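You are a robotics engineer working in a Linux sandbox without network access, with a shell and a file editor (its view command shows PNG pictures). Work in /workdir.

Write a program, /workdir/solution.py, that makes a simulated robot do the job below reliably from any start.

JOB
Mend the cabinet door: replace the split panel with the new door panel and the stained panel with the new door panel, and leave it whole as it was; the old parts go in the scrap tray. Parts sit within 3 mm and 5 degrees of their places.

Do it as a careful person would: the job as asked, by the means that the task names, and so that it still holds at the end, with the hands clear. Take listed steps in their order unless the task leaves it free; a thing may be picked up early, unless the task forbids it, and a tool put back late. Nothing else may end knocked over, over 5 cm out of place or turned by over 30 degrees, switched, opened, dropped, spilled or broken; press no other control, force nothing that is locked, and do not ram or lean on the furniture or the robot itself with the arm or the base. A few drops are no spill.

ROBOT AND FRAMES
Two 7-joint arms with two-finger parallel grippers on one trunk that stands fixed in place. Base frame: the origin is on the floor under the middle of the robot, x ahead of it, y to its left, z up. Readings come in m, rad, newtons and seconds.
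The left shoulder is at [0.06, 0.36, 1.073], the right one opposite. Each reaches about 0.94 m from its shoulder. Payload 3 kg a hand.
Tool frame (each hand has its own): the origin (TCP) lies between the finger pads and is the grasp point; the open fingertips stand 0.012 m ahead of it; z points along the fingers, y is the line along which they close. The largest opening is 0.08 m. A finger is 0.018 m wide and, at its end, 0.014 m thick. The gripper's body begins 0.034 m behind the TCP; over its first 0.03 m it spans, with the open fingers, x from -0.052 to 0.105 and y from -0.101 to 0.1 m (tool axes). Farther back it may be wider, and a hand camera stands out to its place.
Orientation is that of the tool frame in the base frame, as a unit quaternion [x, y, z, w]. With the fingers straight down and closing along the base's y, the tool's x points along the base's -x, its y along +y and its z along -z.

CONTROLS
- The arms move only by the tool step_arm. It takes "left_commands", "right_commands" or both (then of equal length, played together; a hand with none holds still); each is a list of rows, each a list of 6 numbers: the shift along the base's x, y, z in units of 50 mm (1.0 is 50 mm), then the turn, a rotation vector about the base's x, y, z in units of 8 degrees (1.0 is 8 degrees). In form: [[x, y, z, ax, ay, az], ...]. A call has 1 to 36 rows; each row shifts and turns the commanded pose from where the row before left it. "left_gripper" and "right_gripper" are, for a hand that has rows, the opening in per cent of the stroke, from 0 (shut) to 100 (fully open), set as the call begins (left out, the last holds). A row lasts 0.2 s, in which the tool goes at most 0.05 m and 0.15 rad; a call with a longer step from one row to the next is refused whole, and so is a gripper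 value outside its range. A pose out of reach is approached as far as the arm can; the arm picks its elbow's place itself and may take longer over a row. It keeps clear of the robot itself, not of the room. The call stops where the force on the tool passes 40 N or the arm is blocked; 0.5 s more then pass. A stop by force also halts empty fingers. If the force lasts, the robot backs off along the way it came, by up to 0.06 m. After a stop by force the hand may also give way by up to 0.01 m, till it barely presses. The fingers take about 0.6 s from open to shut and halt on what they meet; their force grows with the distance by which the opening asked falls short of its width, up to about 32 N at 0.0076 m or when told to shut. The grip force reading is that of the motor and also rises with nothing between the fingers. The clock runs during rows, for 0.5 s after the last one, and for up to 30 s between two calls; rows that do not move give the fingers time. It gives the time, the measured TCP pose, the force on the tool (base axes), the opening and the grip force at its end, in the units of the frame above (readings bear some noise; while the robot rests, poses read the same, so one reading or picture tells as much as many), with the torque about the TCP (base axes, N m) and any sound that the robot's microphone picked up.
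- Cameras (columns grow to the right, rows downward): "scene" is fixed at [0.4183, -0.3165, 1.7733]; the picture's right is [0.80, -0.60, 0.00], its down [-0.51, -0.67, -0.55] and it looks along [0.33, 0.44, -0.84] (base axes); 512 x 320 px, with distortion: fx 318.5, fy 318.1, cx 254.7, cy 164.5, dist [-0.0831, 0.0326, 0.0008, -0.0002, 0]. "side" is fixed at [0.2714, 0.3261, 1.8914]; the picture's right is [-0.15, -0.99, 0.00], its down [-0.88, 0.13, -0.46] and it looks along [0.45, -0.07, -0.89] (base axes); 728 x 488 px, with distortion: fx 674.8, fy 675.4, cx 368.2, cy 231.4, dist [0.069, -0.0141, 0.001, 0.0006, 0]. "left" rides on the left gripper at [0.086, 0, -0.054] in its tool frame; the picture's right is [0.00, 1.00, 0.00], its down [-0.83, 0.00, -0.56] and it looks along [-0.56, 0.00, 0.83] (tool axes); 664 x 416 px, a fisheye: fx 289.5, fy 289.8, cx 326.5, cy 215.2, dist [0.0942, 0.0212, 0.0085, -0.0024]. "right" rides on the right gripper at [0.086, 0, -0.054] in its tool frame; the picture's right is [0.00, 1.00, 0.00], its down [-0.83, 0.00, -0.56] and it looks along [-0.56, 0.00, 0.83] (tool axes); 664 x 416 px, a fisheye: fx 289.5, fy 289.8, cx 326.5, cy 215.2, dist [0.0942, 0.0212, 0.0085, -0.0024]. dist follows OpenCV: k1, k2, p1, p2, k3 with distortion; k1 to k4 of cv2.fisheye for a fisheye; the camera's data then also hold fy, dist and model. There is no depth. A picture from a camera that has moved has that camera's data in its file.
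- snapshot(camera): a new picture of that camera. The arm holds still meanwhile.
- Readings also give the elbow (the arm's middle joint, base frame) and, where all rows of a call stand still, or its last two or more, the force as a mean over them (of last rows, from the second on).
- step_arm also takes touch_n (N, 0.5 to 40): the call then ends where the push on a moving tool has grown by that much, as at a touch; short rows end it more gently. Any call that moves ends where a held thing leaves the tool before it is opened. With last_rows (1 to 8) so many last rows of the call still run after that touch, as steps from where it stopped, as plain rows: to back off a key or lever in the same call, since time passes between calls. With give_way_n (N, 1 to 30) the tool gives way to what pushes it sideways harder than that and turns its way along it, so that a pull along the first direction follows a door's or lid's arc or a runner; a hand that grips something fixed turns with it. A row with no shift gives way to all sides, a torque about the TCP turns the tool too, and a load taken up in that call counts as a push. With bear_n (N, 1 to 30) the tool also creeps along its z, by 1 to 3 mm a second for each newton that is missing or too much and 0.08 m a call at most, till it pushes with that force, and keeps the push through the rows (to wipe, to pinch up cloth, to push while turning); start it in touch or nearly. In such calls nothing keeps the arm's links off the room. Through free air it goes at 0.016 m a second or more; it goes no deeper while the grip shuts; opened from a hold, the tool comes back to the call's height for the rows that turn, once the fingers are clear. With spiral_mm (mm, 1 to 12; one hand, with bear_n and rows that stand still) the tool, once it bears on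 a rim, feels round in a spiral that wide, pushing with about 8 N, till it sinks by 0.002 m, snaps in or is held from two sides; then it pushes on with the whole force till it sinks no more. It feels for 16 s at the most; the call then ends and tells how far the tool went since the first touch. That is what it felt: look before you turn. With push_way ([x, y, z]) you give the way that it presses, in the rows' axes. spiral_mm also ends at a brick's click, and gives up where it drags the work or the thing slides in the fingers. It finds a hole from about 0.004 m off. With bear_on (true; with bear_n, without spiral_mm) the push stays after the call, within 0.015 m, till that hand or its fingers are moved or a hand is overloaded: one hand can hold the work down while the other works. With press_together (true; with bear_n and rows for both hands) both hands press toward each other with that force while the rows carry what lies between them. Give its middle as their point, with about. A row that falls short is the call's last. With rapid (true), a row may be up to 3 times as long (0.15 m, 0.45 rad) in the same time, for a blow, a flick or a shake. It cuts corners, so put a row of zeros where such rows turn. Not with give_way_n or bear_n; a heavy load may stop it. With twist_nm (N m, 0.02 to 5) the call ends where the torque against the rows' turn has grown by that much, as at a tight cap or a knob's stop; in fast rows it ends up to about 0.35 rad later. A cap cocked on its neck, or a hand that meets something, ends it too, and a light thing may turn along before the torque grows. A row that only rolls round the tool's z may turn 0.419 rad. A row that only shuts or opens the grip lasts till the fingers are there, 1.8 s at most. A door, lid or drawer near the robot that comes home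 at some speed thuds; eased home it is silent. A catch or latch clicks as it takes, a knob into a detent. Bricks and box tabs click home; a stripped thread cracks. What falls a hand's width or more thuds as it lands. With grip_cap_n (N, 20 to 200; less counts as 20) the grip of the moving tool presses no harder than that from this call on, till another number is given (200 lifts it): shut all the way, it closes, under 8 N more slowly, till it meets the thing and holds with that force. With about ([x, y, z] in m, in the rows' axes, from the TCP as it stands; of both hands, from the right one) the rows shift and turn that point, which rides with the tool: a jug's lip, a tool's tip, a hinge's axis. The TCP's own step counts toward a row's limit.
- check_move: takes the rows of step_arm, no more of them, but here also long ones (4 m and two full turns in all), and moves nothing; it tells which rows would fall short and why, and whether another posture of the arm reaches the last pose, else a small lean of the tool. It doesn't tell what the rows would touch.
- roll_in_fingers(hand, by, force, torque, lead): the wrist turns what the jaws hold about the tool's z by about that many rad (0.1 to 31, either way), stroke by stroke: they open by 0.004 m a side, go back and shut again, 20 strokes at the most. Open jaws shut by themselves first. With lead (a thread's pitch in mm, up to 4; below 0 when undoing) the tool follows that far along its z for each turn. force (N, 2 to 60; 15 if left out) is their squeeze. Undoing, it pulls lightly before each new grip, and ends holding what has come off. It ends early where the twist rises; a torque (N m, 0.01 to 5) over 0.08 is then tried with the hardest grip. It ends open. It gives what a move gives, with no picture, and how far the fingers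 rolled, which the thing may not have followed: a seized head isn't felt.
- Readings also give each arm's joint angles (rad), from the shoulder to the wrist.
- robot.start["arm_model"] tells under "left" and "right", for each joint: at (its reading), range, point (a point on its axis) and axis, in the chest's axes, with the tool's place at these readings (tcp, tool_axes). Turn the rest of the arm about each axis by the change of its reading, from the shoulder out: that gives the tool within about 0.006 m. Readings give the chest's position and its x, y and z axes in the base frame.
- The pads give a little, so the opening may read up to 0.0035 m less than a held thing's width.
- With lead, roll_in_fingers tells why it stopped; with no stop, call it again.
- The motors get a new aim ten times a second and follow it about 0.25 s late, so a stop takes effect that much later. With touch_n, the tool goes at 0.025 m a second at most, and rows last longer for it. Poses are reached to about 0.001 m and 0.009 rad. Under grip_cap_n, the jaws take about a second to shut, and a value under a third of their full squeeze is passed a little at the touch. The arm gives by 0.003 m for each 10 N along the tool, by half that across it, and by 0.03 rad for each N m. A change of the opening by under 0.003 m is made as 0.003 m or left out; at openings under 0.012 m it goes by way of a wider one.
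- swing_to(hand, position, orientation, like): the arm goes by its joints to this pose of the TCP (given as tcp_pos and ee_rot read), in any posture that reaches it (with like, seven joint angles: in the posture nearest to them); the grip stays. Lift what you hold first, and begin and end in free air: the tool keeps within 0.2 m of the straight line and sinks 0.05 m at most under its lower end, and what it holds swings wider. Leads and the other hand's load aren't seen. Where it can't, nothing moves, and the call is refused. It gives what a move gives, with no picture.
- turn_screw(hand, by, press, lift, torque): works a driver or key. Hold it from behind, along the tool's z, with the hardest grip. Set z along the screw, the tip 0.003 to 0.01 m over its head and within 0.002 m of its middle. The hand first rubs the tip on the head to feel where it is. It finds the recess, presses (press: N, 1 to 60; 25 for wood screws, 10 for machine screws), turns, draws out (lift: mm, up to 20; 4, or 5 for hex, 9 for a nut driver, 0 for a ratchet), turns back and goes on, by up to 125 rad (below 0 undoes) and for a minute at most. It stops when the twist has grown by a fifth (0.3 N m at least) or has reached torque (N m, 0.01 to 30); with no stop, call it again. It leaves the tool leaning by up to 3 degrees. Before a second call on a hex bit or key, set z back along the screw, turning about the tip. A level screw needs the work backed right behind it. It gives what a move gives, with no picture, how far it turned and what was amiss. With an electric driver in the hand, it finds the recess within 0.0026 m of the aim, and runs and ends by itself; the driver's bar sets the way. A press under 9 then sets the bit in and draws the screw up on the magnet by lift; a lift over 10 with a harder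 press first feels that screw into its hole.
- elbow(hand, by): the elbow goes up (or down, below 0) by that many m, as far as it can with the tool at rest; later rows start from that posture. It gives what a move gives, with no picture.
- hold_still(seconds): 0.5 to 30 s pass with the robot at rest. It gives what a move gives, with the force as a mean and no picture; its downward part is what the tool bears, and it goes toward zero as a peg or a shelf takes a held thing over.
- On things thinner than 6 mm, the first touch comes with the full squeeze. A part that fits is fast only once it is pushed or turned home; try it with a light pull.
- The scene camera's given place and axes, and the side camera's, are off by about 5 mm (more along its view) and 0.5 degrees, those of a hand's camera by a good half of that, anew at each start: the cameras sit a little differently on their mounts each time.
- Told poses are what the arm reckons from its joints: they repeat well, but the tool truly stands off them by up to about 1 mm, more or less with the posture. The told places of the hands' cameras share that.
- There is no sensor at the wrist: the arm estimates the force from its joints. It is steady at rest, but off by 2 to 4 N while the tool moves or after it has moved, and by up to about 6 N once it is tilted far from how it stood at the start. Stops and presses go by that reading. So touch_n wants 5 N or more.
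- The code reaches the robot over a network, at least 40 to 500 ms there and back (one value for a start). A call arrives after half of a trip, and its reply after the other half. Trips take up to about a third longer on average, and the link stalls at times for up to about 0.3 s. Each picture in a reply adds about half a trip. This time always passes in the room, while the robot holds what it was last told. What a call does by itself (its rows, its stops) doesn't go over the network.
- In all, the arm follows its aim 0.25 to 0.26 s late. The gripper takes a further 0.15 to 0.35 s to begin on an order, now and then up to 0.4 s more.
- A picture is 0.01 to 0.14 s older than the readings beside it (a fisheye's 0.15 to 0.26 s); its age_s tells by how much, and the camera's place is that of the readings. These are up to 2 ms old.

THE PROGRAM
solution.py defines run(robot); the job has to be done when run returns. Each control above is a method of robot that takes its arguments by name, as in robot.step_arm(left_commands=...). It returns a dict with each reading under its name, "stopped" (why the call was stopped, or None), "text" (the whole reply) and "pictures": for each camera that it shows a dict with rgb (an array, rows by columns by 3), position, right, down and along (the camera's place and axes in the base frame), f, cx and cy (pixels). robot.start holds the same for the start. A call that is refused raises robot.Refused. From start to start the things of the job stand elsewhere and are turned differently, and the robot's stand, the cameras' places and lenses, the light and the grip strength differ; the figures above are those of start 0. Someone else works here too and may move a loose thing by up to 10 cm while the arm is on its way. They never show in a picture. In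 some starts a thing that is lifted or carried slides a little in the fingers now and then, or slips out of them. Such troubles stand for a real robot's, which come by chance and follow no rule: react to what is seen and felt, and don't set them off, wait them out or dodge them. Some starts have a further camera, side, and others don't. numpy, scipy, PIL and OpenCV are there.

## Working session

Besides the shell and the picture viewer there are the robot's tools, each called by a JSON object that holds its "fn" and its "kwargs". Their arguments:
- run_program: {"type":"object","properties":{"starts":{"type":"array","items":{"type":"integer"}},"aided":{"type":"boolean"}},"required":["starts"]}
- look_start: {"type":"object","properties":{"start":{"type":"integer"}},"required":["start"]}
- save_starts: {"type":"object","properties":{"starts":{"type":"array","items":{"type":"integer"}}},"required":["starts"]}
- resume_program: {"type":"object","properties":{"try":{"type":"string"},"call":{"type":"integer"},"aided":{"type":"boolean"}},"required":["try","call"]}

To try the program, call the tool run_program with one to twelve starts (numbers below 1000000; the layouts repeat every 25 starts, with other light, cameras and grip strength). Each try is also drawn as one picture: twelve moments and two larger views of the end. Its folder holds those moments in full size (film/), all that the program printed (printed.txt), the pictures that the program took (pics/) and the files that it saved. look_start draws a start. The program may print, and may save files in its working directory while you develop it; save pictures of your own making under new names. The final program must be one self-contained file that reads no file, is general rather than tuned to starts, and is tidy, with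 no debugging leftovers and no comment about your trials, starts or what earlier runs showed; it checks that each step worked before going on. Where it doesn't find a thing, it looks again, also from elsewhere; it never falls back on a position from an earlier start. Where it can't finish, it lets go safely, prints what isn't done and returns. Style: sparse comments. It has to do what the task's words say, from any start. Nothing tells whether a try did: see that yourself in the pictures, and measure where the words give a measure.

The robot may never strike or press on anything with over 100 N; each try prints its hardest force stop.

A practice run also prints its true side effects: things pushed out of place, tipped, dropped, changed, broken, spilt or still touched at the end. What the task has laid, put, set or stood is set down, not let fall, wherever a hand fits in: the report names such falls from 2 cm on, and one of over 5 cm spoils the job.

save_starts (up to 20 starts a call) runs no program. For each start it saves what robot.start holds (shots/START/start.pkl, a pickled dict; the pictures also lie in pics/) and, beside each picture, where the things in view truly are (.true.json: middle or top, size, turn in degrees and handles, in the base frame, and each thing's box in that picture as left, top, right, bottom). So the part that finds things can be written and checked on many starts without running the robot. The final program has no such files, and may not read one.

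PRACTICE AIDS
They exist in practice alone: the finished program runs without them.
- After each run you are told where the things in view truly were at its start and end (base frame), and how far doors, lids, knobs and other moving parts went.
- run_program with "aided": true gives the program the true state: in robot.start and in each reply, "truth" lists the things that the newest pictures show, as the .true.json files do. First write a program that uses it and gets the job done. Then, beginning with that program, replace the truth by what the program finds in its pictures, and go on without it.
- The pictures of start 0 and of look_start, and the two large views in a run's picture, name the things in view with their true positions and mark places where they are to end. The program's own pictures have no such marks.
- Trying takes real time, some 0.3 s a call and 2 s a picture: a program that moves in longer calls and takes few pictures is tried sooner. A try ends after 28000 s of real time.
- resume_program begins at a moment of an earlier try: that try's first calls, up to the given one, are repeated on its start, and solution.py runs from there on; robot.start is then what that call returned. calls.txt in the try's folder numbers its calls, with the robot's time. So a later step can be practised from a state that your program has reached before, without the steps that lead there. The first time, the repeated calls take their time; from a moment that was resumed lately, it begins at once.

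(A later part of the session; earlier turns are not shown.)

```bash
cd /workdir && cat src/c_arm.py src/d_scene.py
```

```text
# ---------------------------------------------------------------- arms

UNTWISTED = [0, -0.3, 0, 2.3, 0, 1.1, 0]


def on_its_side(tool):
    return abs(tool[2, 1]) > 0.9


def hanging(tool):
    """The pose from which a hand comes on to its side by a plain pitch, which bends the wrist the right way."""
    return shift(*tool[:3, 3]) @ turn("y", 90 * on_its_side(tool)) @ shift(*-tool[:3, 3]) @ tool


class Arm:
    def __init__(self, cell, name, side):
        self.cell, self.name, self.side = cell, name, side
        self.update()
        self.aim = self.pose
        self.mount = Thing([], np.eye(4))
        self.shoulder = np.array([0.06, side * 0.36, 1.073])
        self.park = shift(0.36, side * 0.26, 1.12) @ turn("z", -side * 20) @ turn("y", -20) @ DOWN

    def update(self):
        position, quaternion, gap, force = (np.array(self.cell.reply[f"{self.name}_{key}"], float)
                                            for key in ("tcp_pos", "ee_rot", "finger_gap", "contact_force"))
        self.pose, self.gap, self.force = shift(*position), float(gap), force
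        self.pose[:3, :3] = Rotation.from_quat(quaternion).as_matrix()

    def posture(self, tool):
        """How far the wrist is from the shoulder, and the last joint's angle, at a tool pose."""
        x, y, z = carry(inv(hanging(tool)), self.shoulder)
        return np.hypot(np.hypot(x, y) - 0.088, z + 0.207), (self.side * np.degrees(np.arctan2(y, x)) + 225) % 360 - 225

    def body(self, tool, gap):
        """The hand and the wrist at a tool pose."""
        wrist = tool @ shift(z=-0.207) @ turn("z", self.side * self.posture(tool)[1]) @ turn("x", 180)
        return hand_things(tool, gap) + [Thing(WRIST, wrist)]

    def reaches(self, tool, stretch=0.7):
        distance, angle = self.posture(tool)
        return distance < stretch and -195 < angle < 108 and hanging(tool)[2, 2] < 0.1

    def route(self, start, goals):
        """The poses from start on, with long turns split so that the wrist keeps off its stop."""
        poses = [start]
        for goal in goals:
            last = poses[-1]
            swing = self.side * (self.posture(goal)[1] - self.posture(last)[1])
            pitched = on_its_side(last) != on_its_side(goal)
            if pitched and on_its_side(last):
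                poses.append(hanging(last))
            if abs(swing) > 120:
                poses.append(blend(hanging(last) @ turn("z", -swing / 2), hanging(goal) @ turn("z", swing / 2), 0.5))
            if pitched and on_its_side(goal):
                poses.append(hanging(goal))
            poses.append(goal)
        return poses

    def rows(self, start, goal, pace):
        way = goal[:3, 3] - start[:3, 3]
        spin = Rotation.from_matrix(goal[:3, :3] @ start[:3, :3].T).as_rotvec()
        need = max(np.linalg.norm(way) / pace, np.linalg.norm(spin) / 0.13, 1e-6)
        shares = np.ones(int(np.ceil(need - 1e-9)))
        if pace > 0.01 and need > 1.5:
            shares = np.r_[0.4, np.ones(int(np.ceil(need - 0.6))), 0.4]
        return np.outer(shares / shares.sum(), np.r_[way / 0.05, np.degrees(spin) / 8])

    def move(self, *goals, pace=0.04, opening=None, wait=0, **options):
        """Go through the goals at pace m a row. True if nothing stopped the arm."""
        poses = self.route(self.aim, goals)
        rows = np.concatenate([self.rows(a, b, pace) for a, b in zip(poses, poses[1:])] + [np.zeros((wait, 6))])
        if opening is not None:
            options[f"{self.name}_gripper"] = float(np.clip(opening / 0.08 * 100, 0, 100))
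        for part in np.array_split(rows, (len(rows) + 35) // 36):
            reply = self.cell.call("step_arm", **{f"{self.name}_commands": part.tolist()}, **options)
            self.update()
            if reply["stopped"]:
                self.aim = self.pose
                return False
        self.aim = poses[-1]
        return True

    def travel(self, *goals, **options):
        """A move through free air. True if it arrived."""
        for _ in range(3):
            if not self.move(*goals, wait=1, **options):
                return False
            distance, angle = apart(self.pose, self.aim)
            if np.linalg.norm(self.force) > 12:
                return False
            if distance < 0.0015 and angle < 0.6:
                self.aim = blend(self.aim, self.pose, 0.5)
                return True
            self.aim, goals = self.pose, goals[-1:]
        return distance < 0.004 and angle < 2

    def swing(self, goal):
        """Go to a goal high over the bench by the joints, so that the arm arrives untwisted."""
        with suppress(Trouble):
            self.cell.call("swing_to", hand=self.name, position=goal[:3, 3].tolist(), like=UNTWISTED,
                           orientation=Rotation.from_matrix(goal[:3, :3]).as_quat().tolist())
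            self.update()
            self.aim = self.pose
        return self.travel(goal, opening=0.08)

    def back_off(self):
        """Leave a place where the arm was held up, and unbend a wrist that has gone over backwards."""
        backwards = self.cell.reply[f"{self.name}_joint angles"][5] < -0.5
        self.move(raised(self.aim, 0.03), pace=0.01)
        if backwards:
            ahead, facing = shift(0.55, self.shoulder[1], 1.04), shift(*-self.pose[:3, 3]) @ level(self.pose @ DOWN) @ DOWN
            for goal in shift(0.54 - self.pose[0, 3], 0, 0.03) @ self.pose, ahead @ turn("y", -45) @ facing, ahead @ facing:
                self.aim = self.pose
                self.move(goal, pace=0.02)

    def heard(self, sound):
        return any(sound in line for line in self.cell.reply["text"].splitlines() if line.startswith("heard"))

    def grip(self, opening):
        self.move(opening=opening, wait=4)
        return self.gap

    def look(self):
        picture = self.cell.call("snapshot", camera=self.name)["pictures"][self.name]
        other = self.cell.right if self is self.cell.left else self.cell.left
        view = View(picture, self.mount, self.gap, hand_things(other.pose, other.gap))
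        self.pose = view.tool
        return view


class Cell:
    def __init__(self, robot):
        self.robot, self.reply = robot, robot.start
        self.left, self.right = Arm(self, "left", 1), Arm(self, "right", -1)

    def call(self, control, **arguments):
        try:
            self.reply = {**self.reply, **getattr(self.robot, control)(**arguments)}
        except self.robot.Refused as refusal:
            raise Trouble(f"the robot refused a call ({refusal})")
        return self.reply


# ---------------------------------------------------------------- the bench as seen

ALONG = turn("z", -90) @ DOWN
MOUNT_SPREAD = (3, 3, 4, 0.4, 0.4, 0.4)


def share(tally):
    matched, seen = np.sum(tally, 0)
    return matched / (seen + 10)


def best_fit(thing, poses, fitter, enough=1.0):
    """Fit a thing from each of some poses, and leave it where the fit scored best. Gives that score."""
    best = 0, thing.pose
    for tried, thing.pose in enumerate(poses, 1):
        best = max(best, (fitter(), thing.pose), key=lambda found: found[0])
        if best[0] > enough - 0.002 * tried:
            break
    score, thing.pose = best
    return score


class Scene:
    """What stands on the bench, kept up to date from pictures, and the moves among it."""

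    def __init__(self, robot):
        self.cell = Cell(robot)
        self.arm, self.eye = self.cell.left, self.cell.right
        self.door = np.eye(4)
        self.frame = Thing(FRAME, np.eye(4))
        self.rail = Thing(RAIL, RAIL_SEAT, self.frame)
        self.pegs = [Thing(PEG, seat, self.frame) for seat in PEG_SEATS]
        self.panels = [Thing(PANEL, seat, self.frame) for seat in PANEL_SEATS]
        self.jig = Thing(JIG, np.eye(4), self.frame)
        self.things = [self.frame, self.jig, self.rail, *self.pegs, *self.panels]
        self.tray, self.stand = Thing(TRAY, np.eye(4)), Thing(STAND, np.eye(4))
        self.spares = [Thing(PANEL, seat, self.stand) for seat in STAND_SEATS]
        self.held, self.held_gap, self.blocked = None, 0, []
        self.clutter = self.brink = np.zeros((0, 3))

    @property
    def bench(self):
        return level(self.door) @ shift(z=TABLE_Z)

    def without(self, *things):
        return [t for t in self.things if t not in things]

    # Moving

    def room_at(self, tool, gap, ignore=()):
        """The gap between the scene and the hand at a pose."""
        return room(self.arm.body(tool, gap), self.without(self.held, *ignore) + [Thing(BENCH, self.bench)])

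    def room_for(self, part, pose):
        return room([Thing(part.solids, pose)], self.without(part))

    def clear_height(self, part, pose, margin=0.02):
        """How far a part has to rise from a pose to be clear of everything."""
        return next((z for z in np.arange(margin, 0.25, 0.005) if self.room_for(part, raised(pose, z)) > margin), 0.25)

    def go(self, goal, opening=None):
        """Take the hand and its load to a goal, by the lowest way that is clear."""
        arm, start = self.arm, self.arm.aim

        def spare(tool):
            hand = self.room_at(tool, max(arm.gap, opening or 0))
            return min(hand, self.room_for(self.held, tool @ self.held.local) - 0.01) if self.held else hand

        def clear(first, last, ends):
            poses = arm.route(first, [last])
            between = (blend(a, b, k) for a, b in zip(poses, poses[1:])
                       for k in np.linspace(0, 1, int(np.dot(apart(a, b), (70, 0.15))) + 2))
            return all(spare(T) > min([0.015] + [gap - 0.002 + 0.2 * apart(T, end)[0] for gap, end in ends]) for T in between)

        path = [goal]
        if not clear(start, goal, [(spare(T), T) for T in (start, goal)]):
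            for z in np.arange(max(start[2, 3], goal[2, 3]), max(start[2, 3], goal[2, 3], 1.12) + 0.001, 0.015):
                path = [raised(start, z - start[2, 3]), raised(goal, z - goal[2, 3]), goal]
                if clear(*path[:2], []):
                    break
            if any(self.room_at(blend(path[1], goal, k), opening or arm.gap) < -0.002 for k in np.linspace(0, 1, 12)):
                raise Miss("the hand has no clear way down")
        arrived = arm.travel(*path, opening=opening)
        if not arrived:
            arm.back_off()
        self.check_grip()
        if not arrived:
            raise Miss("the arm did not get where it was sent")

    def realign(self, goal, opening=None):
        """Go to a goal unless the hand is about there."""
        distance, angle = apart(self.arm.aim, goal)
        if distance > 0.012 or angle > 10:
            self.go(goal, opening)

    def work_with(self, arm):
        if arm is not self.arm:
            self.go(self.arm.park, 0.08)
            self.arm, self.eye = arm, self.arm

    def check_grip(self):
        part = self.held
        if part and self.arm.gap < 0.003:
            self.lose(part)
            raise Miss("a part slipped out of the fingers")
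        if part and part.solids is PANEL and self.arm.gap < 0.008 < self.held_gap:
            part.local = shift(z=0.025) @ part.local  # It has slid till it hangs by its thin rim.
            self.held_gap = self.arm.gap

    def lose(self, part):
        part.rest_on(None)
        self.held, self.things = None, self.without(part)

    # Seeing

    def door_pairs(self, views):
        return [(v, t) for v in views for t in [self.frame] + [self.rail] * (self.rail.base is self.frame)]

    def look(self):
        """A picture from the working hand, with the door's pose refreshed from it."""
        view = self.arm.look()
        self.frame.pose = self.door
        fit(self.door_pairs([view]), {self.frame: (0.8, 0.8, 0.4, 0, 0.1, 0.1)}, self.things, (4, 3, 2))
        return view

    def look_at_front(self, y=0.0, distance=0.12):
        self.go(self.door @ shift(-distance, y, 0.16) @ turn("y", -30) @ DOWN, 0.08)
        return self.look()

    def find_door(self):
        spots = mesh((0.55, 0.91, 25), (-0.1, 0.65, 51), (0.78, 0.9, 9))
        for x, y, yaw in (0.55, 0.3, 0), (0.45, 0.15, 0), (0.45, 0.45, 0), (0.5, 0.3, -25):
            if self.arm.swing(shift(x, y, 1.08) @ turn("z", yaw) @ DOWN):
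                view = self.arm.look()
                for self.frame.pose in search([view], [], DOOR_PATTERN, spots, turns(range(-30, 31, 10)), (15, 15, 15, 0, 0, 10)):
                    tally = fit(self.door_pairs([view]), {self.frame: (15, 15, 15, 0, 0, 3)}, self.things, (16, 12, 8, 5, 3, 2))
                    if share(tally) > 0.55:
                        return view
        raise Trouble("the door was not found")

    def calibrate(self):
        """Fit the door and the cameras' mounts to views from several sides."""
        arm, eye = self.arm, self.eye
        eye.swing(eye.park)
        views = [self.find_door()]
        for place in (shift(-0.12, 0, 0.16) @ turn("y", -30) @ DOWN, shift(-0.05, -0.08, 0.17) @ turn("z", 70) @ DOWN,
                      shift(0, 0, 0.17) @ ALONG, shift(-0.05, 0.08, 0.17) @ turn("z", -70) @ DOWN, None):
            pairs = self.door_pairs(views) + [(views[0], finger) for finger in views[0].hands[:2]]
            tally = fit(pairs, {self.frame: (8, 8, 8, 0, 0, 2), arm.mount: MOUNT_SPREAD}, self.things, (14, 10, 6, 4, 3, 2))
            self.door = self.frame.pose
            if place is not None:
                self.go(self.door @ place)
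                views.append(arm.look())
        note('calib', round(share(tally), 2))
        if share(tally) < 0.6:
            raise Miss("the door does not look as it should")
        views.append(eye.look())
        fit([(views[-1], t) for t in [self.frame, self.rail] + views[-1].hands[:2]], {eye.mount: MOUNT_SPREAD},
            self.things, (16, 12, 8, 5, 3, 2))
        return views

    def riders(self, thing):
        return [thing] + [t for t in self.spares if t.base is thing]

    def match(self, thing, views, spread=(8, 8, 0.5, 0, 0, 6)):
        """Fit a thing from where it is thought to be (spread in base axes); how well its outline bears that out."""
        base, foot, riders = thing.base, Thing([], shift(*thing.pose[:3, 3])), self.riders(thing)
        thing.rest_on(foot)
        tally = fit([(v, t) for v in views for t in riders], {foot: spread}, self.without(*riders) + riders, (12, 8, 5, 3, 2, 2))
        thing.rest_on(base)
        return share(tally)

    def berths(self, part):
        """Poses that a dropped part may have fallen into, where its colour alone does not give it away."""
        door = self.frame.pose
        if part.solids is PEG:
            return [door @ PEG_SEATS[self.pegs.index(part)] @ shift(-out) for out in (0, 0.005, 0.01, 0.015)]
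        if part.solids is RAIL:
            return [raised(door @ RAIL_SEAT, z) for z in (0, 0.02, 0.04)]
        poses = [raised(door @ seat, z) for seat, z in product(PANEL_SEATS, (0, 0.05, 0.1))]
        poses += [self.stand.pose @ seat @ shift(y=y) for seat, y in product(STAND_SEATS, (-0.015, 0, 0.015))]
        if part in self.panels:
            poses += [self.tray.pose @ shift(x, y, 0.014) @ turn("z", yaw) @ turn("y", 90)
                      for x, y, yaw in product((-0.024, 0, 0.024), (-0.048, -0.024, 0, 0.024, 0.048), range(0, 180, 30))]
        return [pose for pose in poses if room([Thing(PANEL, pose)], [t for t in self.without(part) if t.solids is PANEL
                                                                      and t.base is not self.tray]) > 0]

    def locate(self, thing, views):
        """Search the views for a thing. False leaves its pose as it was."""
        before, others = thing.pose, self.without(*self.riders(thing))
        pattern, rotations, spread, twists = next(how for solids, *how in SEARCHES if solids is thing.solids)
        step, floor, tumbles = spread[0] / 1000, self.bench[2, 3], spread[2] > 0
        spots = lattice(np.arange(0.52, 0.94, step), np.arange(-0.35, 0.85, step),
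                        floor + (np.arange(0.006, 0.21, step) if tumbles else 0))
        if thing.solids is PEG:
            drops = cast(np.array([0, 0, 1000]), unit(spots - [0, 0, 1000]), [t for t in others if t.solids in (JIG, TRAY, STAND)])[0]
            spots[:, 2] = np.maximum(floor, 1000 - drops) + PEG_REST
        bench = Thing(BENCH, self.bench)
        guesses = [pose @ twist for pose in search(views, others + [bench], pattern, spots, rotations, spread, floor) for twist in twists]
        guesses += self.berths(thing) if thing not in (self.tray, self.stand) else []

        def fitter():
            score = self.match(thing, views, (8, 8, 8, 8, 8, 8) if tumbles else (8, 8, 0.5, 0, 0, 6))
            if thing in self.panels and max(marking(view, thing) for view in views) < 2 * MARKED:
                return 0
            return score * (not tumbles or room([thing], [self.jig, bench]) > -0.005)

        score = best_fit(thing, guesses, fitter)
        note('locate', thing.solids[0].colour, len(views), round(score, 2), mm(thing.pose))
        if score < 0.55:
            thing.pose = before
        return score >= 0.55

    def hunt(self, thing):
        """Look for a thing from one place after another, beginning where it was last seen."""
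        last = np.clip(carry(inv(self.bench), thing.pose[:3, 3])[1], -0.25, 0.3)
        self.things, views = self.without(*self.riders(thing)), []
        for x, y, yaw in [(-0.1, last, 0), (-0.08, last - 0.1, 70), (-0.05, last + 0.05, -80), (0.05, 0.8 * last, -90),
                          (-0.1, 0.28, 0), (0.03, 0.3, -90), (-0.1, 0, 0), (0.03, -0.12, -90), (-0.1, -0.28, 0)]:
            self.go(self.bench @ shift(x, y, 0.3) @ turn("z", yaw) @ DOWN, None if self.held else 0.08)
            views.append(self.look())
            if (len(views) > 2 or thing.solids not in (RAIL, PANEL)) and self.locate(thing, views):
                self.things += self.riders(thing)
                return self.map_clutter(views)
        raise Trouble("a part is nowhere to be seen")

    def map_clutter(self, views):
        """Note where the bench ends, and where something unknown stands on it."""
        across = np.arange(-0.8, 0.8, 0.015)
        spots = carry(self.bench, lattice(np.arange(BENCH_EDGE + 0.02, 0.4, 0.015), across, 0)).reshape(-1, len(across), 3)
        exposed, bare = np.zeros((2, *spots.shape[:2]), bool)
        for view in views:
            pixels = view.project(spots)
            u, v = np.moveaxis(np.clip(pixels.round(), 0, view.size - 1).astype(int), -1, 0)
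            exposed |= view.covers(pixels) & np.isinf(minimum_filter(view.backdrop(self.things)[0], 7)[v // 3, u // 3])
            bare |= view.covers(pixels) & (view.map("bench")[v, u] > 0.3)
        beyond = bare.sum(0) < 0.25 * exposed.sum(0)
        self.brink = np.r_[spots[:, beyond].reshape(-1, 3), carry(self.bench, lattice(BENCH_EDGE, across, 0))]
        self.clutter = np.concatenate([spots[exposed & ~bare & ~beyond] + [0, 0, z] for z in (0.006, 0.04, 0.08)])

    def find(self, thing):
        if thing not in self.things:
            self.hunt(thing)

    def approach(self, thing, hover):
        """Go to hover(), a pose and an opening that depend on the thing, till a picture from there confirms the thing."""
        for _ in range(4):
            before = thing.pose
            self.go(*hover())
            view = self.look()
            score = 1 if thing is self.frame else self.match(thing, [view])
            distance, angle = apart(before, thing.pose)
            note('match', thing.solids[0].colour, round(score, 2), round(distance * 1000, 1), round(angle, 1))
            if score < 0.58:
                self.hunt(thing)
            elif distance < 0.008 and angle < 9:
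                self.realign(*hover())
                return view
        raise Miss("a part does not stay where it was seen")

    def survey(self, attempt):
        """Find the door, the stand and the tray."""
        self.things = self.without(self.tray, *self.riders(self.stand))
        views = self.calibrate()
        self.go(self.bench @ shift(-0.05, 0.29, 0.29) @ DOWN)
        above_stand = self.look()
        for thing, seen_in, side in (self.stand, [views[0], above_stand], 0.3), (self.tray, [views[0], views[3], views[-1]], -0.35):
            thing.pose = self.bench @ shift(y=side)
            if self.locate(thing, seen_in):
                self.things += self.riders(thing)
            self.find(thing)

    def gauge(self, views):
        """Measure how the held part sits in the fingers; how well the last view bears that out."""
        part, start, tool = self.held, self.held.pose, self.arm.pose
        if part.solids is PEG:
            spread, guesses = (3, 0.4, 3, 0, 6, 0.7), lattice(0, (0, 0.003), (0, -12, 12))
        else:
            pinched = abs(part.local[1, :3]) > 0.7
            spread = np.r_[np.where(pinched, 0.3, 6), np.where(pinched, 5, 0.4)]
            guesses = lattice(np.linspace(-0.056, 0.056, 9), (0, 0.01, -0.01, 0.02), (0, -8, 8, -20, 20, -35, 35))
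        poses = [tool @ shift(aside, 0, out) @ turn("y", tip) @ inv(tool) @ start
                 for aside, out, tip in sorted(guesses, key=lambda g: np.dot(abs(g), (1, 0.5, 0.001)))]
        score = best_fit(part, poses, lambda: share(fit([(v, part) for v in views], {part: spread}, self.things, (7, 5, 3, 2, 2))[-1:]), 0.75)
        note('gauge', round(score, 2), mm(inv(start) @ part.pose))
        if score < 0.4:
            part.pose = start
        return score >= 0.4

    def inspect(self, attempt):
        """Measure the held part against the door, with the other hand's camera in front. True if it was made out."""
        _, along, height = carry(inv(self.door), self.held.pose[:3, 3])
        y, yaw = (-0.28, 50) if on_its_side(self.arm.pose) else (-0.12 if along > -0.05 else along - 0.17, 25)
        place = shift(-0.18, y - 0.03 * (attempt % 2), height + 0.115) @ turn("z", yaw) @ turn("y", -35) @ DOWN
        self.eye.travel(level(self.door) @ place)
        views = [self.look(), self.eye.look()]
        self.eye.travel(self.eye.park)
        self.arm.update()
        self.check_grip()
        self.arm.pose = views[0].tool
        fit([(views[1], t) for t in [self.frame] + views[1].hands[:2]], {self.eye.mount: (1.5, 1.5, 1.5, 0.3, 0.3, 0.3)}, self.things)
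        return self.gauge(views)
```

```bash
cd /workdir && cat src/e_hand.py src/e2_fallen.py
```

```text
# ---------------------------------------------------------------- handling

FINGERTIP = 0.0135
SPARE = 0.022
PEG_GRIP = shift(-0.0125, 0, 0.003) @ DOWN


def grips_from_top(solids, width, depths, offsets, tilts, tip=0):
    """Grips on the faces of an upright part, as (tool pose, width), the deepest and straightest first."""
    def cost(choice):
        depth, offset, tilt, yaw = choice
        return -250 * depth + 50 * abs(offset) + abs(tilt - 0.1) / 15 + yaw / 400

    part = Thing(solids, turn("x", tip))
    grips = [turn("z", yaw) @ shift(0, offset, part.points()[:, 2].max() - depth) @ turn("x", tilt) @ ALONG
             for depth, offset, tilt, yaw in sorted(product(depths, offsets, tilts, (0, 180)), key=cost)]
    return [(inv(part.pose) @ grip, width) for grip in grips if room([Thing(PALM, grip)], [part]) > 0.0015]


def peg_grip(yaw, tilt):
    """A grip on a lying peg. A slanting one squares the peg up as the fingers shut."""
    slant, tip = abs(np.sin(np.radians(yaw))), np.radians(tilt)
    x, width = (-0.0125, 0.0148) if slant < 0.1 else (-0.009, 0.023) if slant < 0.9 else (0.0005, 0.04)
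    return shift(x, 0, FINGERTIP * np.cos(tip) + 0.009 * abs(np.sin(tip)) - PEG_REST) @ turn("z", yaw) @ turn("y", tilt) @ DOWN, width


PEG_GRIPS = [peg_grip(yaw, tilt) for tilt in (0, -30, 30, -45, 45) for yaw in (0, 180, 90, -90, 30, -30, 150, -150, 50, -50, 130, -130)]
EDGE_GRIPS = [(turn("z", 180) @ shift(-0.0055, offset) @ turn("z", 15) @ turn("y", -90) @ ALONG, 0.041) for offset in (0, -0.015, 0.015)]
RAIL_GRIPS = grips_from_top(RAIL, 0.021, (0.025, 0.018, 0.012), (0, 0.03, -0.03, 0.075, -0.075), (0, 20)) + EDGE_GRIPS
PANEL_GRIPS = grips_from_top(PANEL, 0.012, (0.027, 0.023, 0.018, 0.012), (0, 0.012, -0.012, 0.02, -0.02), (0, 12, 20, -12))
CROSS_GRIPS = [grip for tip in (90, -90) for grip in grips_from_top(PANEL, 0.012, (0.025, 0.018), (0, 0.025, -0.025), (0,), tip)]


class Handler(Scene):
    """Picking parts up and putting them down."""

    def suits(self, tool, gap, ignore=(), stretch=0.71, margin=0.001):
        return all(self.arm.reaches(T, stretch) and self.room_at(T, gap, ignore) > margin
                   for T in (tool, tool @ shift(z=-0.02), tool @ shift(z=-0.05)))

    def facings(self, part, seat, grip, width, margin=0.001, ways=(0, 180)):
        """The ways round in which a grip lets the hand take a part to its seat."""
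        seat = raised(self.door @ seat, 0.04 * (width > 0.03))  # Under a rail's edge a finger needs room.
        return [T for T in turns(ways) if self.suits(seat @ T @ grip, width + SPARE, [part], margin=margin)]

    def choose(self, part, seat=None):
        """The best grip, if any, that is clear and within reach where the part lies, and at its seat if one is given."""
        if part.solids is PEG:
            if part.base is self.frame:
                return PEG_GRIP, 0.0145
            grips = PEG_GRIPS
        else:
            grips = RAIL_GRIPS if part.solids is RAIL else PANEL_GRIPS + CROSS_GRIPS
            twins = turns((0, 180), "x", (0, 180) if part.solids is PANEL else (0,))
            part.pose = max((part.pose @ twin for twin in twins), key=lambda T: 4 * T[2, 2] - 2 * T[0, 2] + T[0, 0] + T[2, 0])
        limits = (0.69, 0.004), (0.708, 0.004), (0.708, 0.002)
        for again, way, (stretch, margin), (grip, width) in product((False, True), (0, 180), limits, grips):
            if (again == any(grip is other for other in self.blocked) and self.suits(part.pose @ grip, width + SPARE, [part], stretch, 0.002)
                    and (seat is None or self.facings(part, seat, grip, width, margin, [way]))):
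                return grip, width
        return None

    def take(self, part, grip, width):
        """Count a part as held if the shut fingers stand as far apart as it is wide."""
        if abs(self.arm.gap - width) < 0.003:
            part.base, part.local, self.held, self.held_gap = self.arm, inv(grip), part, self.arm.gap
            self.blocked = []
        return self.held is part

    def grasp(self, part, seat=None):
        def plan():
            choice = self.choose(part, seat)
            if not choice:
                raise Miss("a part lies where the fingers cannot take it")
            return choice

        def hover():
            grip, width = plan()
            return part.pose @ grip @ shift(z=-0.065), width + SPARE

        arm = self.arm
        self.find(part)
        view = self.approach(part.base or part, hover)
        if part.base is self.stand and share(fit([(view, part)], {part: (0.7, 5, 0.5, 0, 0.7, 0.7)}, self.things)) < 0.35:
            self.lose(part)
            raise Miss("a new panel is not in the stand")
        if part.base is self.frame and part.solids is PEG:
            self.standing_out(part, view)
        self.realign(*hover())
        grip, width = plan()
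        tool = part.pose @ grip
        note('grip', mm(grip @ inv(ALONG)), width)
        arm.travel(tool @ shift(z=-0.04), pace=0.01, opening=width + SPARE)
        if arm.move(tool, pace=0.004, touch_n=9):
            arm.grip(0)
            if self.take(part, grip, width):
                return
            if arm.gap < 0.003:
                self.lose(part)
        else:
            self.blocked.append(grip)
        arm.grip(width + SPARE)
        arm.travel(tool @ shift(z=-0.065), pace=0.01)
        raise Miss("the fingers missed the part")

    def pick(self, part, seat=None):
        """Have a part in the hand, clear of everything."""
        if self.held is not part:
            self.grasp(part, seat)
            if not self.shove(raised(part.pose, self.clear_height(part, part.pose)), pace=0.006):
                raise Miss("a part caught as it was lifted")

    def shove(self, *goals, **options):
        """Move the held part through some poses. True if nothing stopped it."""
        done = self.arm.move(*[goal @ inv(self.held.local) for goal in goals], **options)
        self.check_grip()
        return done

    def bring(self, goal):
        local = self.held.local
        self.go(goal @ inv(local))
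        if self.held.local is not local:
            self.go(goal @ inv(self.held.local))

    def let_go(self, base=None):
        self.held.rest_on(base)
        self.held = None
        self.arm.grip(self.arm.gap + SPARE)
        self.arm.travel(self.arm.aim @ shift(z=-0.06), pace=0.01)

    def resting_places(self, part):
        if part.solids is PANEL:
            return [self.stand.pose @ seat @ T for T in turns((0, 180)) for seat in STAND_SEATS]
        if part.solids is RAIL:
            stance = shift(z=0.021) if self.arm.gap < 0.03 else shift(z=0.0105) @ turn("y", -90)
            return [self.bench @ shift(-0.123, y) @ T @ stance for T in turns((0, 180)) for y in (0, -0.03, 0.03, -0.06, 0.06, -0.09, 0.09)]
        side = SIDES[self.pegs.index(part)]
        spots = [(-0.097, 0.225), (-0.115, 0.225), (-0.097, 0.26)] + list(product((-0.08, -0.122), (0.16, 0.12, 0.08, 0.05, 0.2)))
        places = [self.bench @ shift(x, side * y, PEG_REST) for x, y in spots]
        return sorted(places, key=lambda place: not self.suits(place @ PEG_GRIPS[0][0], 0.037, margin=0.004))

    def set_down(self):
        """Put the held part on the first of its resting places that is free."""
        part, arm = self.held, self.arm

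        def tool_at(place):
            tool = place @ inv(part.local)
            return raised(tool, max(0, self.bench[2, 3] + FINGERTIP - tool[2, 3]))

        for place in self.resting_places(part):
            if self.room_for(part, place) < (0.0005 if part.solids is PANEL else 0.004) or not self.suits(tool_at(place), arm.gap + SPARE):
                continue
            above = raised(place, max(self.clear_height(part, place), 0.035))
            self.bring(above)
            if part.solids is not PANEL:
                self.gauge([self.look()])
            tool = tool_at(place)
            if arm.move(above @ inv(part.local), raised(tool, 0.01), pace=0.005, touch_n=8):
                arm.move(tool, pace=0.002, touch_n=7)
            self.check_grip()
            if arm.pose[2, 3] > tool[2, 3] + 0.004:
                self.shove(above, pace=0.005)
                continue
            self.let_go()
            part.pose = place
            score = self.match(part, [self.look()])
            note('match set', round(score, 2), mm(inv(place) @ part.pose))
            if score < 0.5:
                self.hunt(part)
            return
        raise Trouble("there is no free place to put a part down")

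    def standing_out(self, peg, view):
        """How far a peg in the door stands out of its seat."""
        seat = PEG_SEATS[self.pegs.index(peg)]
        score = best_fit(peg, self.berths(peg), lambda: share(fit([(view, peg)], {peg: (3, 0, 0, 0, 0, 0)}, self.things)))
        note('peg out', round(score, 2), mm(inv(seat) @ peg.local)[0])
        if score < 0.3:
            self.lose(peg)
            raise Miss("a peg is not in its hole")
        return seat[0, 3] - peg.local[0, 3]

    def stand_down(self):
        """Put down whatever is held, and take the hand away."""
        arm = self.arm
        with suppress(Trouble):
            if self.held:
                self.set_down()
        with suppress(Trouble):
            if self.held:
                arm.move(raised(arm.aim, self.bench[2, 3] - arm.aim[2, 3]), pace=0.004, touch_n=6)
                self.let_go()
            arm.travel(raised(arm.aim, max(0, 1.08 - arm.aim[2, 3])), pace=0.02)


# ---------------------------------------------------------------- parts that have fallen flat

def leaning(y, z, degrees):
    return shift(0, y, z) @ turn("x", degrees) @ DOWN


# Tool poses over a lying panel. One finger holds a long edge down while the other prises the opposite edge up;
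# then the hand rights itself, and the panel comes to stand between the fingers.
HINGE = shift(0, -0.043, -0.006)
PRISE = [HINGE @ turn("x", angle) @ inv(HINGE) @ leaning(0.006, 0.015, -3.3) for angle in np.linspace(0, 40, 8)]
RIGHT = [leaning(*step) for step in ((-0.025, 0.056, 39), (-0.03, 0.063, 35), (-0.033, 0.067, 25), (-0.035, 0.069, 12),
                                     (-0.036, 0.069, -2), (-0.034, 0.059, -6))]
SCOOPED = RIGHT[-1] @ shift(z=0.016) @ turn("x", 90) @ turn("y", 90)
PRESSES = [turn("z", yaw) @ shift(near, 0, height) @ turn("y", tilt) @ DOWN
           for tilt, near, height in ((0, 0, 0.0105), (20, 0.008, 0.013), (32, 0.018, 0.0137)) for yaw in range(0, 360, 20)]


class Retriever(Handler):
    """Getting hold of parts that have fallen flat."""

    def half(self, part):
        return PANEL_HALF if part.solids is PANEL else RAIL_HALF

    def stance(self, part):
        """The opening of the fingers as they press on a part."""
        return 0.04 if part.solids is PANEL else 0.012

    def inland(self, pose):
        """How far a pose lies from the bench's edges."""
        return np.linalg.norm((self.brink - pose[:3, 3])[:, :2], axis=1).min(initial=1)

    def footprint(self, pose):
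        """Axes on the bench under a lying part, with x along the part's z."""
        pose = pose @ turn("z", 180 * (pose[2, 0] > 0)) @ turn("y", -90)
        return raised(level(pose), self.bench[2, 3] - pose[2, 3])

    def flattened(self, part, pose):
        return self.footprint(pose) @ shift(z=self.half(part)[0]) @ turn("y", 90)

    def free(self, arm, part, tool, gap, margin):
        """Whether a hand can work at a pose close to the bench."""
        if not (arm.reaches(tool, 0.712 - margin) and arm.reaches(raised(tool, 0.05), 0.712 - margin)):
            return False
        body = arm.body(tool, gap)
        return room(body, self.without(part)) > margin and room_among(body, self.clutter) > margin

    def scoops(self, arm, panel, pose, margin):
        """The ways to scoop a lying panel up: the tool poses, and the panel's pose at their end."""
        for offset, edge, spin in product((0, 0.022, -0.022), turns((0, 180)), turns((0, 180))):
            axes = self.footprint(pose) @ edge
            path = [axes @ shift(offset) @ T @ spin for T in PRISE + RIGHT]
            if self.inland(axes @ HINGE) > 0.035 and all(self.free(arm, panel, path[k], gap, margin)
                                                         for k, gap in ((7, 0.06), (0, 0.08), (10, 0.02), (13, 0.02))):
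                yield path, axes @ SCOOPED

    def takeable(self, arm, part, pose, margin):
        if part.solids is PANEL:
            return any(self.scoops(arm, part, pose, margin))
        return any(self.free(arm, part, self.flattened(part, pose) @ turn("z", 180) @ grip, width + SPARE, margin)
                   and self.facings(part, RAIL_SEAT, grip, width) for grip, width in EDGE_GRIPS)

    def pressing(self, part, pose, press):
        """The tool pose with the fingertips on the middle of a lying part."""
        top = pose[2, 3] + 1 / max(abs(pose[2, :3]) / self.half(part))
        return raised(self.footprint(pose), top - self.bench[2, 3]) @ press

    def way_out(self, part, arms):
        """An arm, and the shortest way over the bench to where the part lies flat and that arm can take it."""
        start, flat = part.pose, self.lies_flat(part)
        twists = (-1, 0, 1) if part.solids is PANEL else (0,)
        queue, ways = [(2 * k, (k, 0, 0, 0), None, -1) for k in range(len(arms))], {None: []}
        while queue:
            cost, node, parent, least = heappop(queue)
            if node in ways:
                continue
            arm, (k, x, y, twist) = arms[node[0]], node
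            pose = shift(*start[:3, 3] + [0.01 * x, 0.015 * y, 0]) @ turn("z", 15 * twist) @ shift(*-start[:3, 3]) @ start
            gap = min(self.room_for(part, pose), room_among([Thing(part.solids, pose)], self.clutter))
            if gap < least or self.inland(pose) < min(self.inland(start), 0.025):
                continue
            ways[node] = ways[parent] + [pose]
            if not any(self.free(arm, part, self.pressing(part, pose, press), self.stance(part), 0.004) for press in PRESSES):
                continue
            if parent and (self.takeable(arm, part, pose, 0.007) if flat else self.room_for(part, self.flattened(part, pose)) > 0.006):
                return arm, ways[node]
            for dx, dy, turned in product((-1, 0, 1), (-1, 0, 1), twists):
                if abs(twist + turned) < 7:
                    length = np.linalg.norm((dx, dy, turned)) + (gap < 0.002) * (5 + 20 * abs(turned))
                    heappush(queue, (cost + length, (k, x + dx, y + dy, twist + turned), node, min(0.004, gap - 0.0005)))
        raise Trouble("a fallen part is out of reach")

    def lies_flat(self, part):
        return abs(part.pose[2, 0]) > 0.99 and part.pose[2, 3] < self.bench[2, 3] + self.half(part)[0] + 0.005

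    def drag(self, part, arm, way):
        """Press on a lying part and slide it as far along its way as one hold allows."""
        def stretch(press):
            return list(takewhile(lambda tool: self.free(arm, part, tool, self.stance(part), 0.004),
                                  (self.pressing(part, pose, press) for pose in way)))

        press = max(PRESSES, key=lambda press: len(stretch(press)))
        path = stretch(press)
        note('locate drag', arm.name, len(way), len(path), mm(inv(DOWN) @ press), mm(self.footprint(way[0])), mm(self.footprint(way[len(path) - 1])))
        self.work_with(arm)
        self.go(raised(path[0], 0.05), self.stance(part))
        if self.match(part, [self.look()]) < 0.45:
            return self.hunt(part)
        first = self.pressing(part, part.pose, press)
        if apart(first, path[0])[0] > 0.015:
            return
        arm.travel(raised(first, 0.015), pace=0.01)
        arm.move(raised(first, -0.006), pace=0.002, touch_n=7)
        before, under = self.flattened(part, part.pose), inv(arm.pose)
        arm.move(*[raised(tool, arm.aim[2, 3] - tool[2, 3]) for tool in path[1:]], pace=0.006, wait=1, bear_n=10, push_way=[0, 0, -1])
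        after, arm.aim = self.flattened(part, arm.pose @ under @ before), arm.pose
        arm.travel(raised(arm.aim, 0.05), pace=0.01)
        view = self.look()
        lagging = [blend(after, before, lag) for lag in (0, 0.15, 0.3, 0.6)]
        guesses = lagging + [shift(*after[:3, 3] - T[:3, 3]) @ T for T in lagging[1:]]
        if best_fit(part, guesses, lambda: self.match(part, [view], (8, 8, 2, 3, 3, 8)), 0.75) < 0.58:
            self.hunt(part)

    def scoop(self, panel, arm):
        """Raise a lying panel on to a long edge, and take it by the other one."""
        def plan():
            for margin in 0.006, 0.003, 0.001:
                for found in self.scoops(arm, panel, panel.pose, margin):
                    return found
            raise Miss("there is no room to scoop a panel up")

        self.work_with(arm)
        self.approach(panel, lambda: (raised(plan()[0][0], 0.05), 0.08))
        path, standing = plan()
        note('locate scoop', arm.name, mm(path[0]))
        arm.travel(raised(path[0], 0.02), pace=0.01, grip_cap_n=20)
        if (arm.move(path[0], pace=0.002, wait=1) and arm.move(opening=0, wait=6)
                and arm.move(*path[1:len(PRISE)], pace=0.002) and arm.gap > 0.02):
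            arm.move(*path[len(PRISE):-1], pace=0.0015, wait=1)
        if 0.003 < arm.gap < 0.02:
            arm.grip(0.022)
            arm.move(path[-1], pace=0.003)
            arm.move(opening=0, wait=5, grip_cap_n=200)
            if self.take(panel, inv(standing) @ path[-1], 0.012):
                self.shove(raised(panel.pose, 0.03), pace=0.006)
                return
        arm.move(opening=0.08, wait=4, grip_cap_n=200)
        arm.travel(raised(arm.aim, 0.05), pace=0.01)
        raise Miss("a lying panel did not come up")

    def hooks(self, panel):
        """The ways to tip a leaning panel up on its foot with one finger: the tool poses, and the grip that ends them."""
        for under, twist, yaw, offset in product((6.5, 4.5), turns([0], "x", (0, 90)), (0, 180), (0, 0.015, -0.015)):
            top = (abs(twist[:3, :3]) @ PANEL_HALF)[2]
            twin = max((twist @ T for T in turns((0, 180), "x", (0, 180))), key=lambda T: (panel.pose @ T)[2, [0, 2]].sum())
            foot, grip = panel.pose @ twin @ shift(z=-top), turn("z", yaw) @ shift(0, offset, top - 0.025) @ ALONG
            rise = np.degrees(np.arctan2(foot[2, 0], foot[2, 2])) - 27
            last = foot @ turn("y", rise) @ shift(z=top) @ grip
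            ledge = carry(last, [0, 0.02 * np.sign(-grip[0, 1]), PAD_Z[0]])
            path = [shift(*carry(foot @ turn("y", angle), [-0.003, grip[1, 3], 2 * top - 0.007]) - ledge) @ last
                    for angle in np.linspace(-under, rise, 5)]
            if 5 < rise < 52 and abs(foot[2, 1]) < 0.3 and self.suits(path[0], 0.04, stretch=0.7) and self.suits(last, 0.04, [panel]):
                yield path + [path[-1] @ shift(z=0.0135), last], twin @ grip

    def hook(self, panel):
        def plan():
            for found in self.hooks(panel):
                return found
            raise Miss("there is no room to tip a panel up")

        arm = self.arm
        self.approach(panel, lambda: (plan()[0][0] @ shift(z=-0.06), 0.04))
        path, grip = plan()
        note('locate hook', mm(path[0]))
        arm.travel(path[0] @ shift(z=-0.035), pace=0.01)
        if arm.move(*path[:-1], pace=0.003, touch_n=10):
            arm.move(path[-1], pace=0.005, opening=0, wait=4)
            if self.take(panel, grip, 0.012):
                self.shove(raised(panel.pose, 0.03), pace=0.006)
                return
        arm.grip(0.04)
        arm.travel(arm.aim @ shift(z=-0.06), pace=0.01)
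        raise Miss("a leaning panel did not come up")

    def crosswise(self):
        """Whether the held panel is held by a long edge."""
        return abs(self.held.local[2, 1]) > 0.8

    def swings(self, panel, seat):
        """Tool poses that stand a panel on its long edge near the bench's front, and then go round to its short edge."""
        spots = [self.bench @ shift(BENCH_EDGE + 0.075, y) @ turn("z", yaw) for y in np.arange(0.44, -0.3, -0.03) for yaw in (0, 180)]
        for spot, (grip, width), twin in product(spots, PANEL_GRIPS, turns((0, 180), "x", (0, 180))):
            held = inv(panel.local @ twin)
            pose = spot @ shift(z=PANEL_HALF[1]) @ turn("z", 90) @ turn("x", -90 * np.sign(held[1, 2]))
            first, last = pose @ held, pose @ grip
            corner = shift(*last[:3, 3] - first[:3, 3]) @ first
            if (held[0, 1] * grip[0, 1] > 0 and last[2, 3] - pose[2, 3] > 0.019 and grip[2, 3] > 0.031 and last[0, 2] > 0.7 and last[2, 2] < 0.01
                    and self.room_for(panel, pose) > 0.02 and self.facings(panel, seat, grip, width, 0.003)
                    and all(self.suits(T, 0.022, stretch=0.7, margin=0.004) for T in (first, blend(corner, last, 0.5), last))):
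                yield first, corner, last, grip

    def turn_upright(self, panel, seat):
        for first, corner, last, grip in self.swings(panel, seat):
            note('locate swing', mm(first), mm(last), mm(grip @ inv(ALONG)))
            self.go(raised(first, 0.02))
            self.arm.move(raised(first, -0.008), pace=0.002, touch_n=6)
            self.check_grip()
            self.arm.grip(0.02)
            self.arm.move(corner, pace=0.005)
            self.arm.travel(last)
            self.arm.grip(0)
            panel.local, self.held_gap = inv(grip), self.arm.gap
            self.shove(raised(panel.pose, 0.04), pace=0.006)
            return
        raise Trouble("there is no free place to turn a panel round")

    def find_groove(self, rail):
        """Tell a lying rail's lower edge by the notches beside its tenons."""
        vote = 0
        for end in SIDES:
            hovers = [self.footprint(rail.pose) @ shift(0, end * 0.13, z) @ T @ DOWN for z in (0.08, 0.14, 0.22) for T in turns((0, 180))]
            for tool in [T for T in hovers if self.suits(T, 0.08, margin=0.01)][:1]:
                self.go(tool, 0.08)
                view = self.look()
                self.match(rail, [view])
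                red = 2 * view.map("red")[1::3, 1::3] - 1
                for sign, twin in zip(SIDES, turns([0], "x", (0, 180))):
                    shown = view.backdrop(self.without(rail) + [Thing(RAIL, rail.pose @ twin)])[1] == "red"
                    vote += sign * np.sum(red * shown[:red.shape[0], :red.shape[1]])
                note('locate groove', round(vote, 1))
        rail.pose = rail.pose @ turn("x", 180 * (vote < 0))

    def retrieve(self, part, seat):
        """Scoop a fallen panel up, or bring a fallen rail to where it can be gripped."""
        arms = [self.cell.left] + [self.cell.right] * (part in self.panels)
        for _ in range(8):
            if self.lies_flat(part):
                part.pose = self.flattened(part, part.pose)
            if part.solids is RAIL and abs(part.pose[2, 2]) < 0.7:
                self.find_groove(part)
            elif part.solids is RAIL:
                part.pose = part.pose @ turn("x", 180 * (part.pose[2, 2] < 0))
            if part.solids is PANEL and any(self.hooks(part)):
                return self.hook(part)
            if self.choose(part, seat):
                return
            for arm in arms:
                if part.solids is PANEL and self.lies_flat(part) and self.takeable(arm, part, part.pose, 0.003):
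                    return self.scoop(part, arm)
            if part in self.panels and self.rail.base is not self.frame:
                raise Trouble("a fallen panel has to wait till the rail is off the bench")
            self.drag(part, *self.way_out(part, arms))

    def pick(self, part, seat=None):
        self.find(part)
        if part.base is None and part.solids is not PEG:
            self.retrieve(part, seat)
        super().pick(part, seat)
        if part in self.spares and self.crosswise():
            self.turn_upright(part, seat)
```

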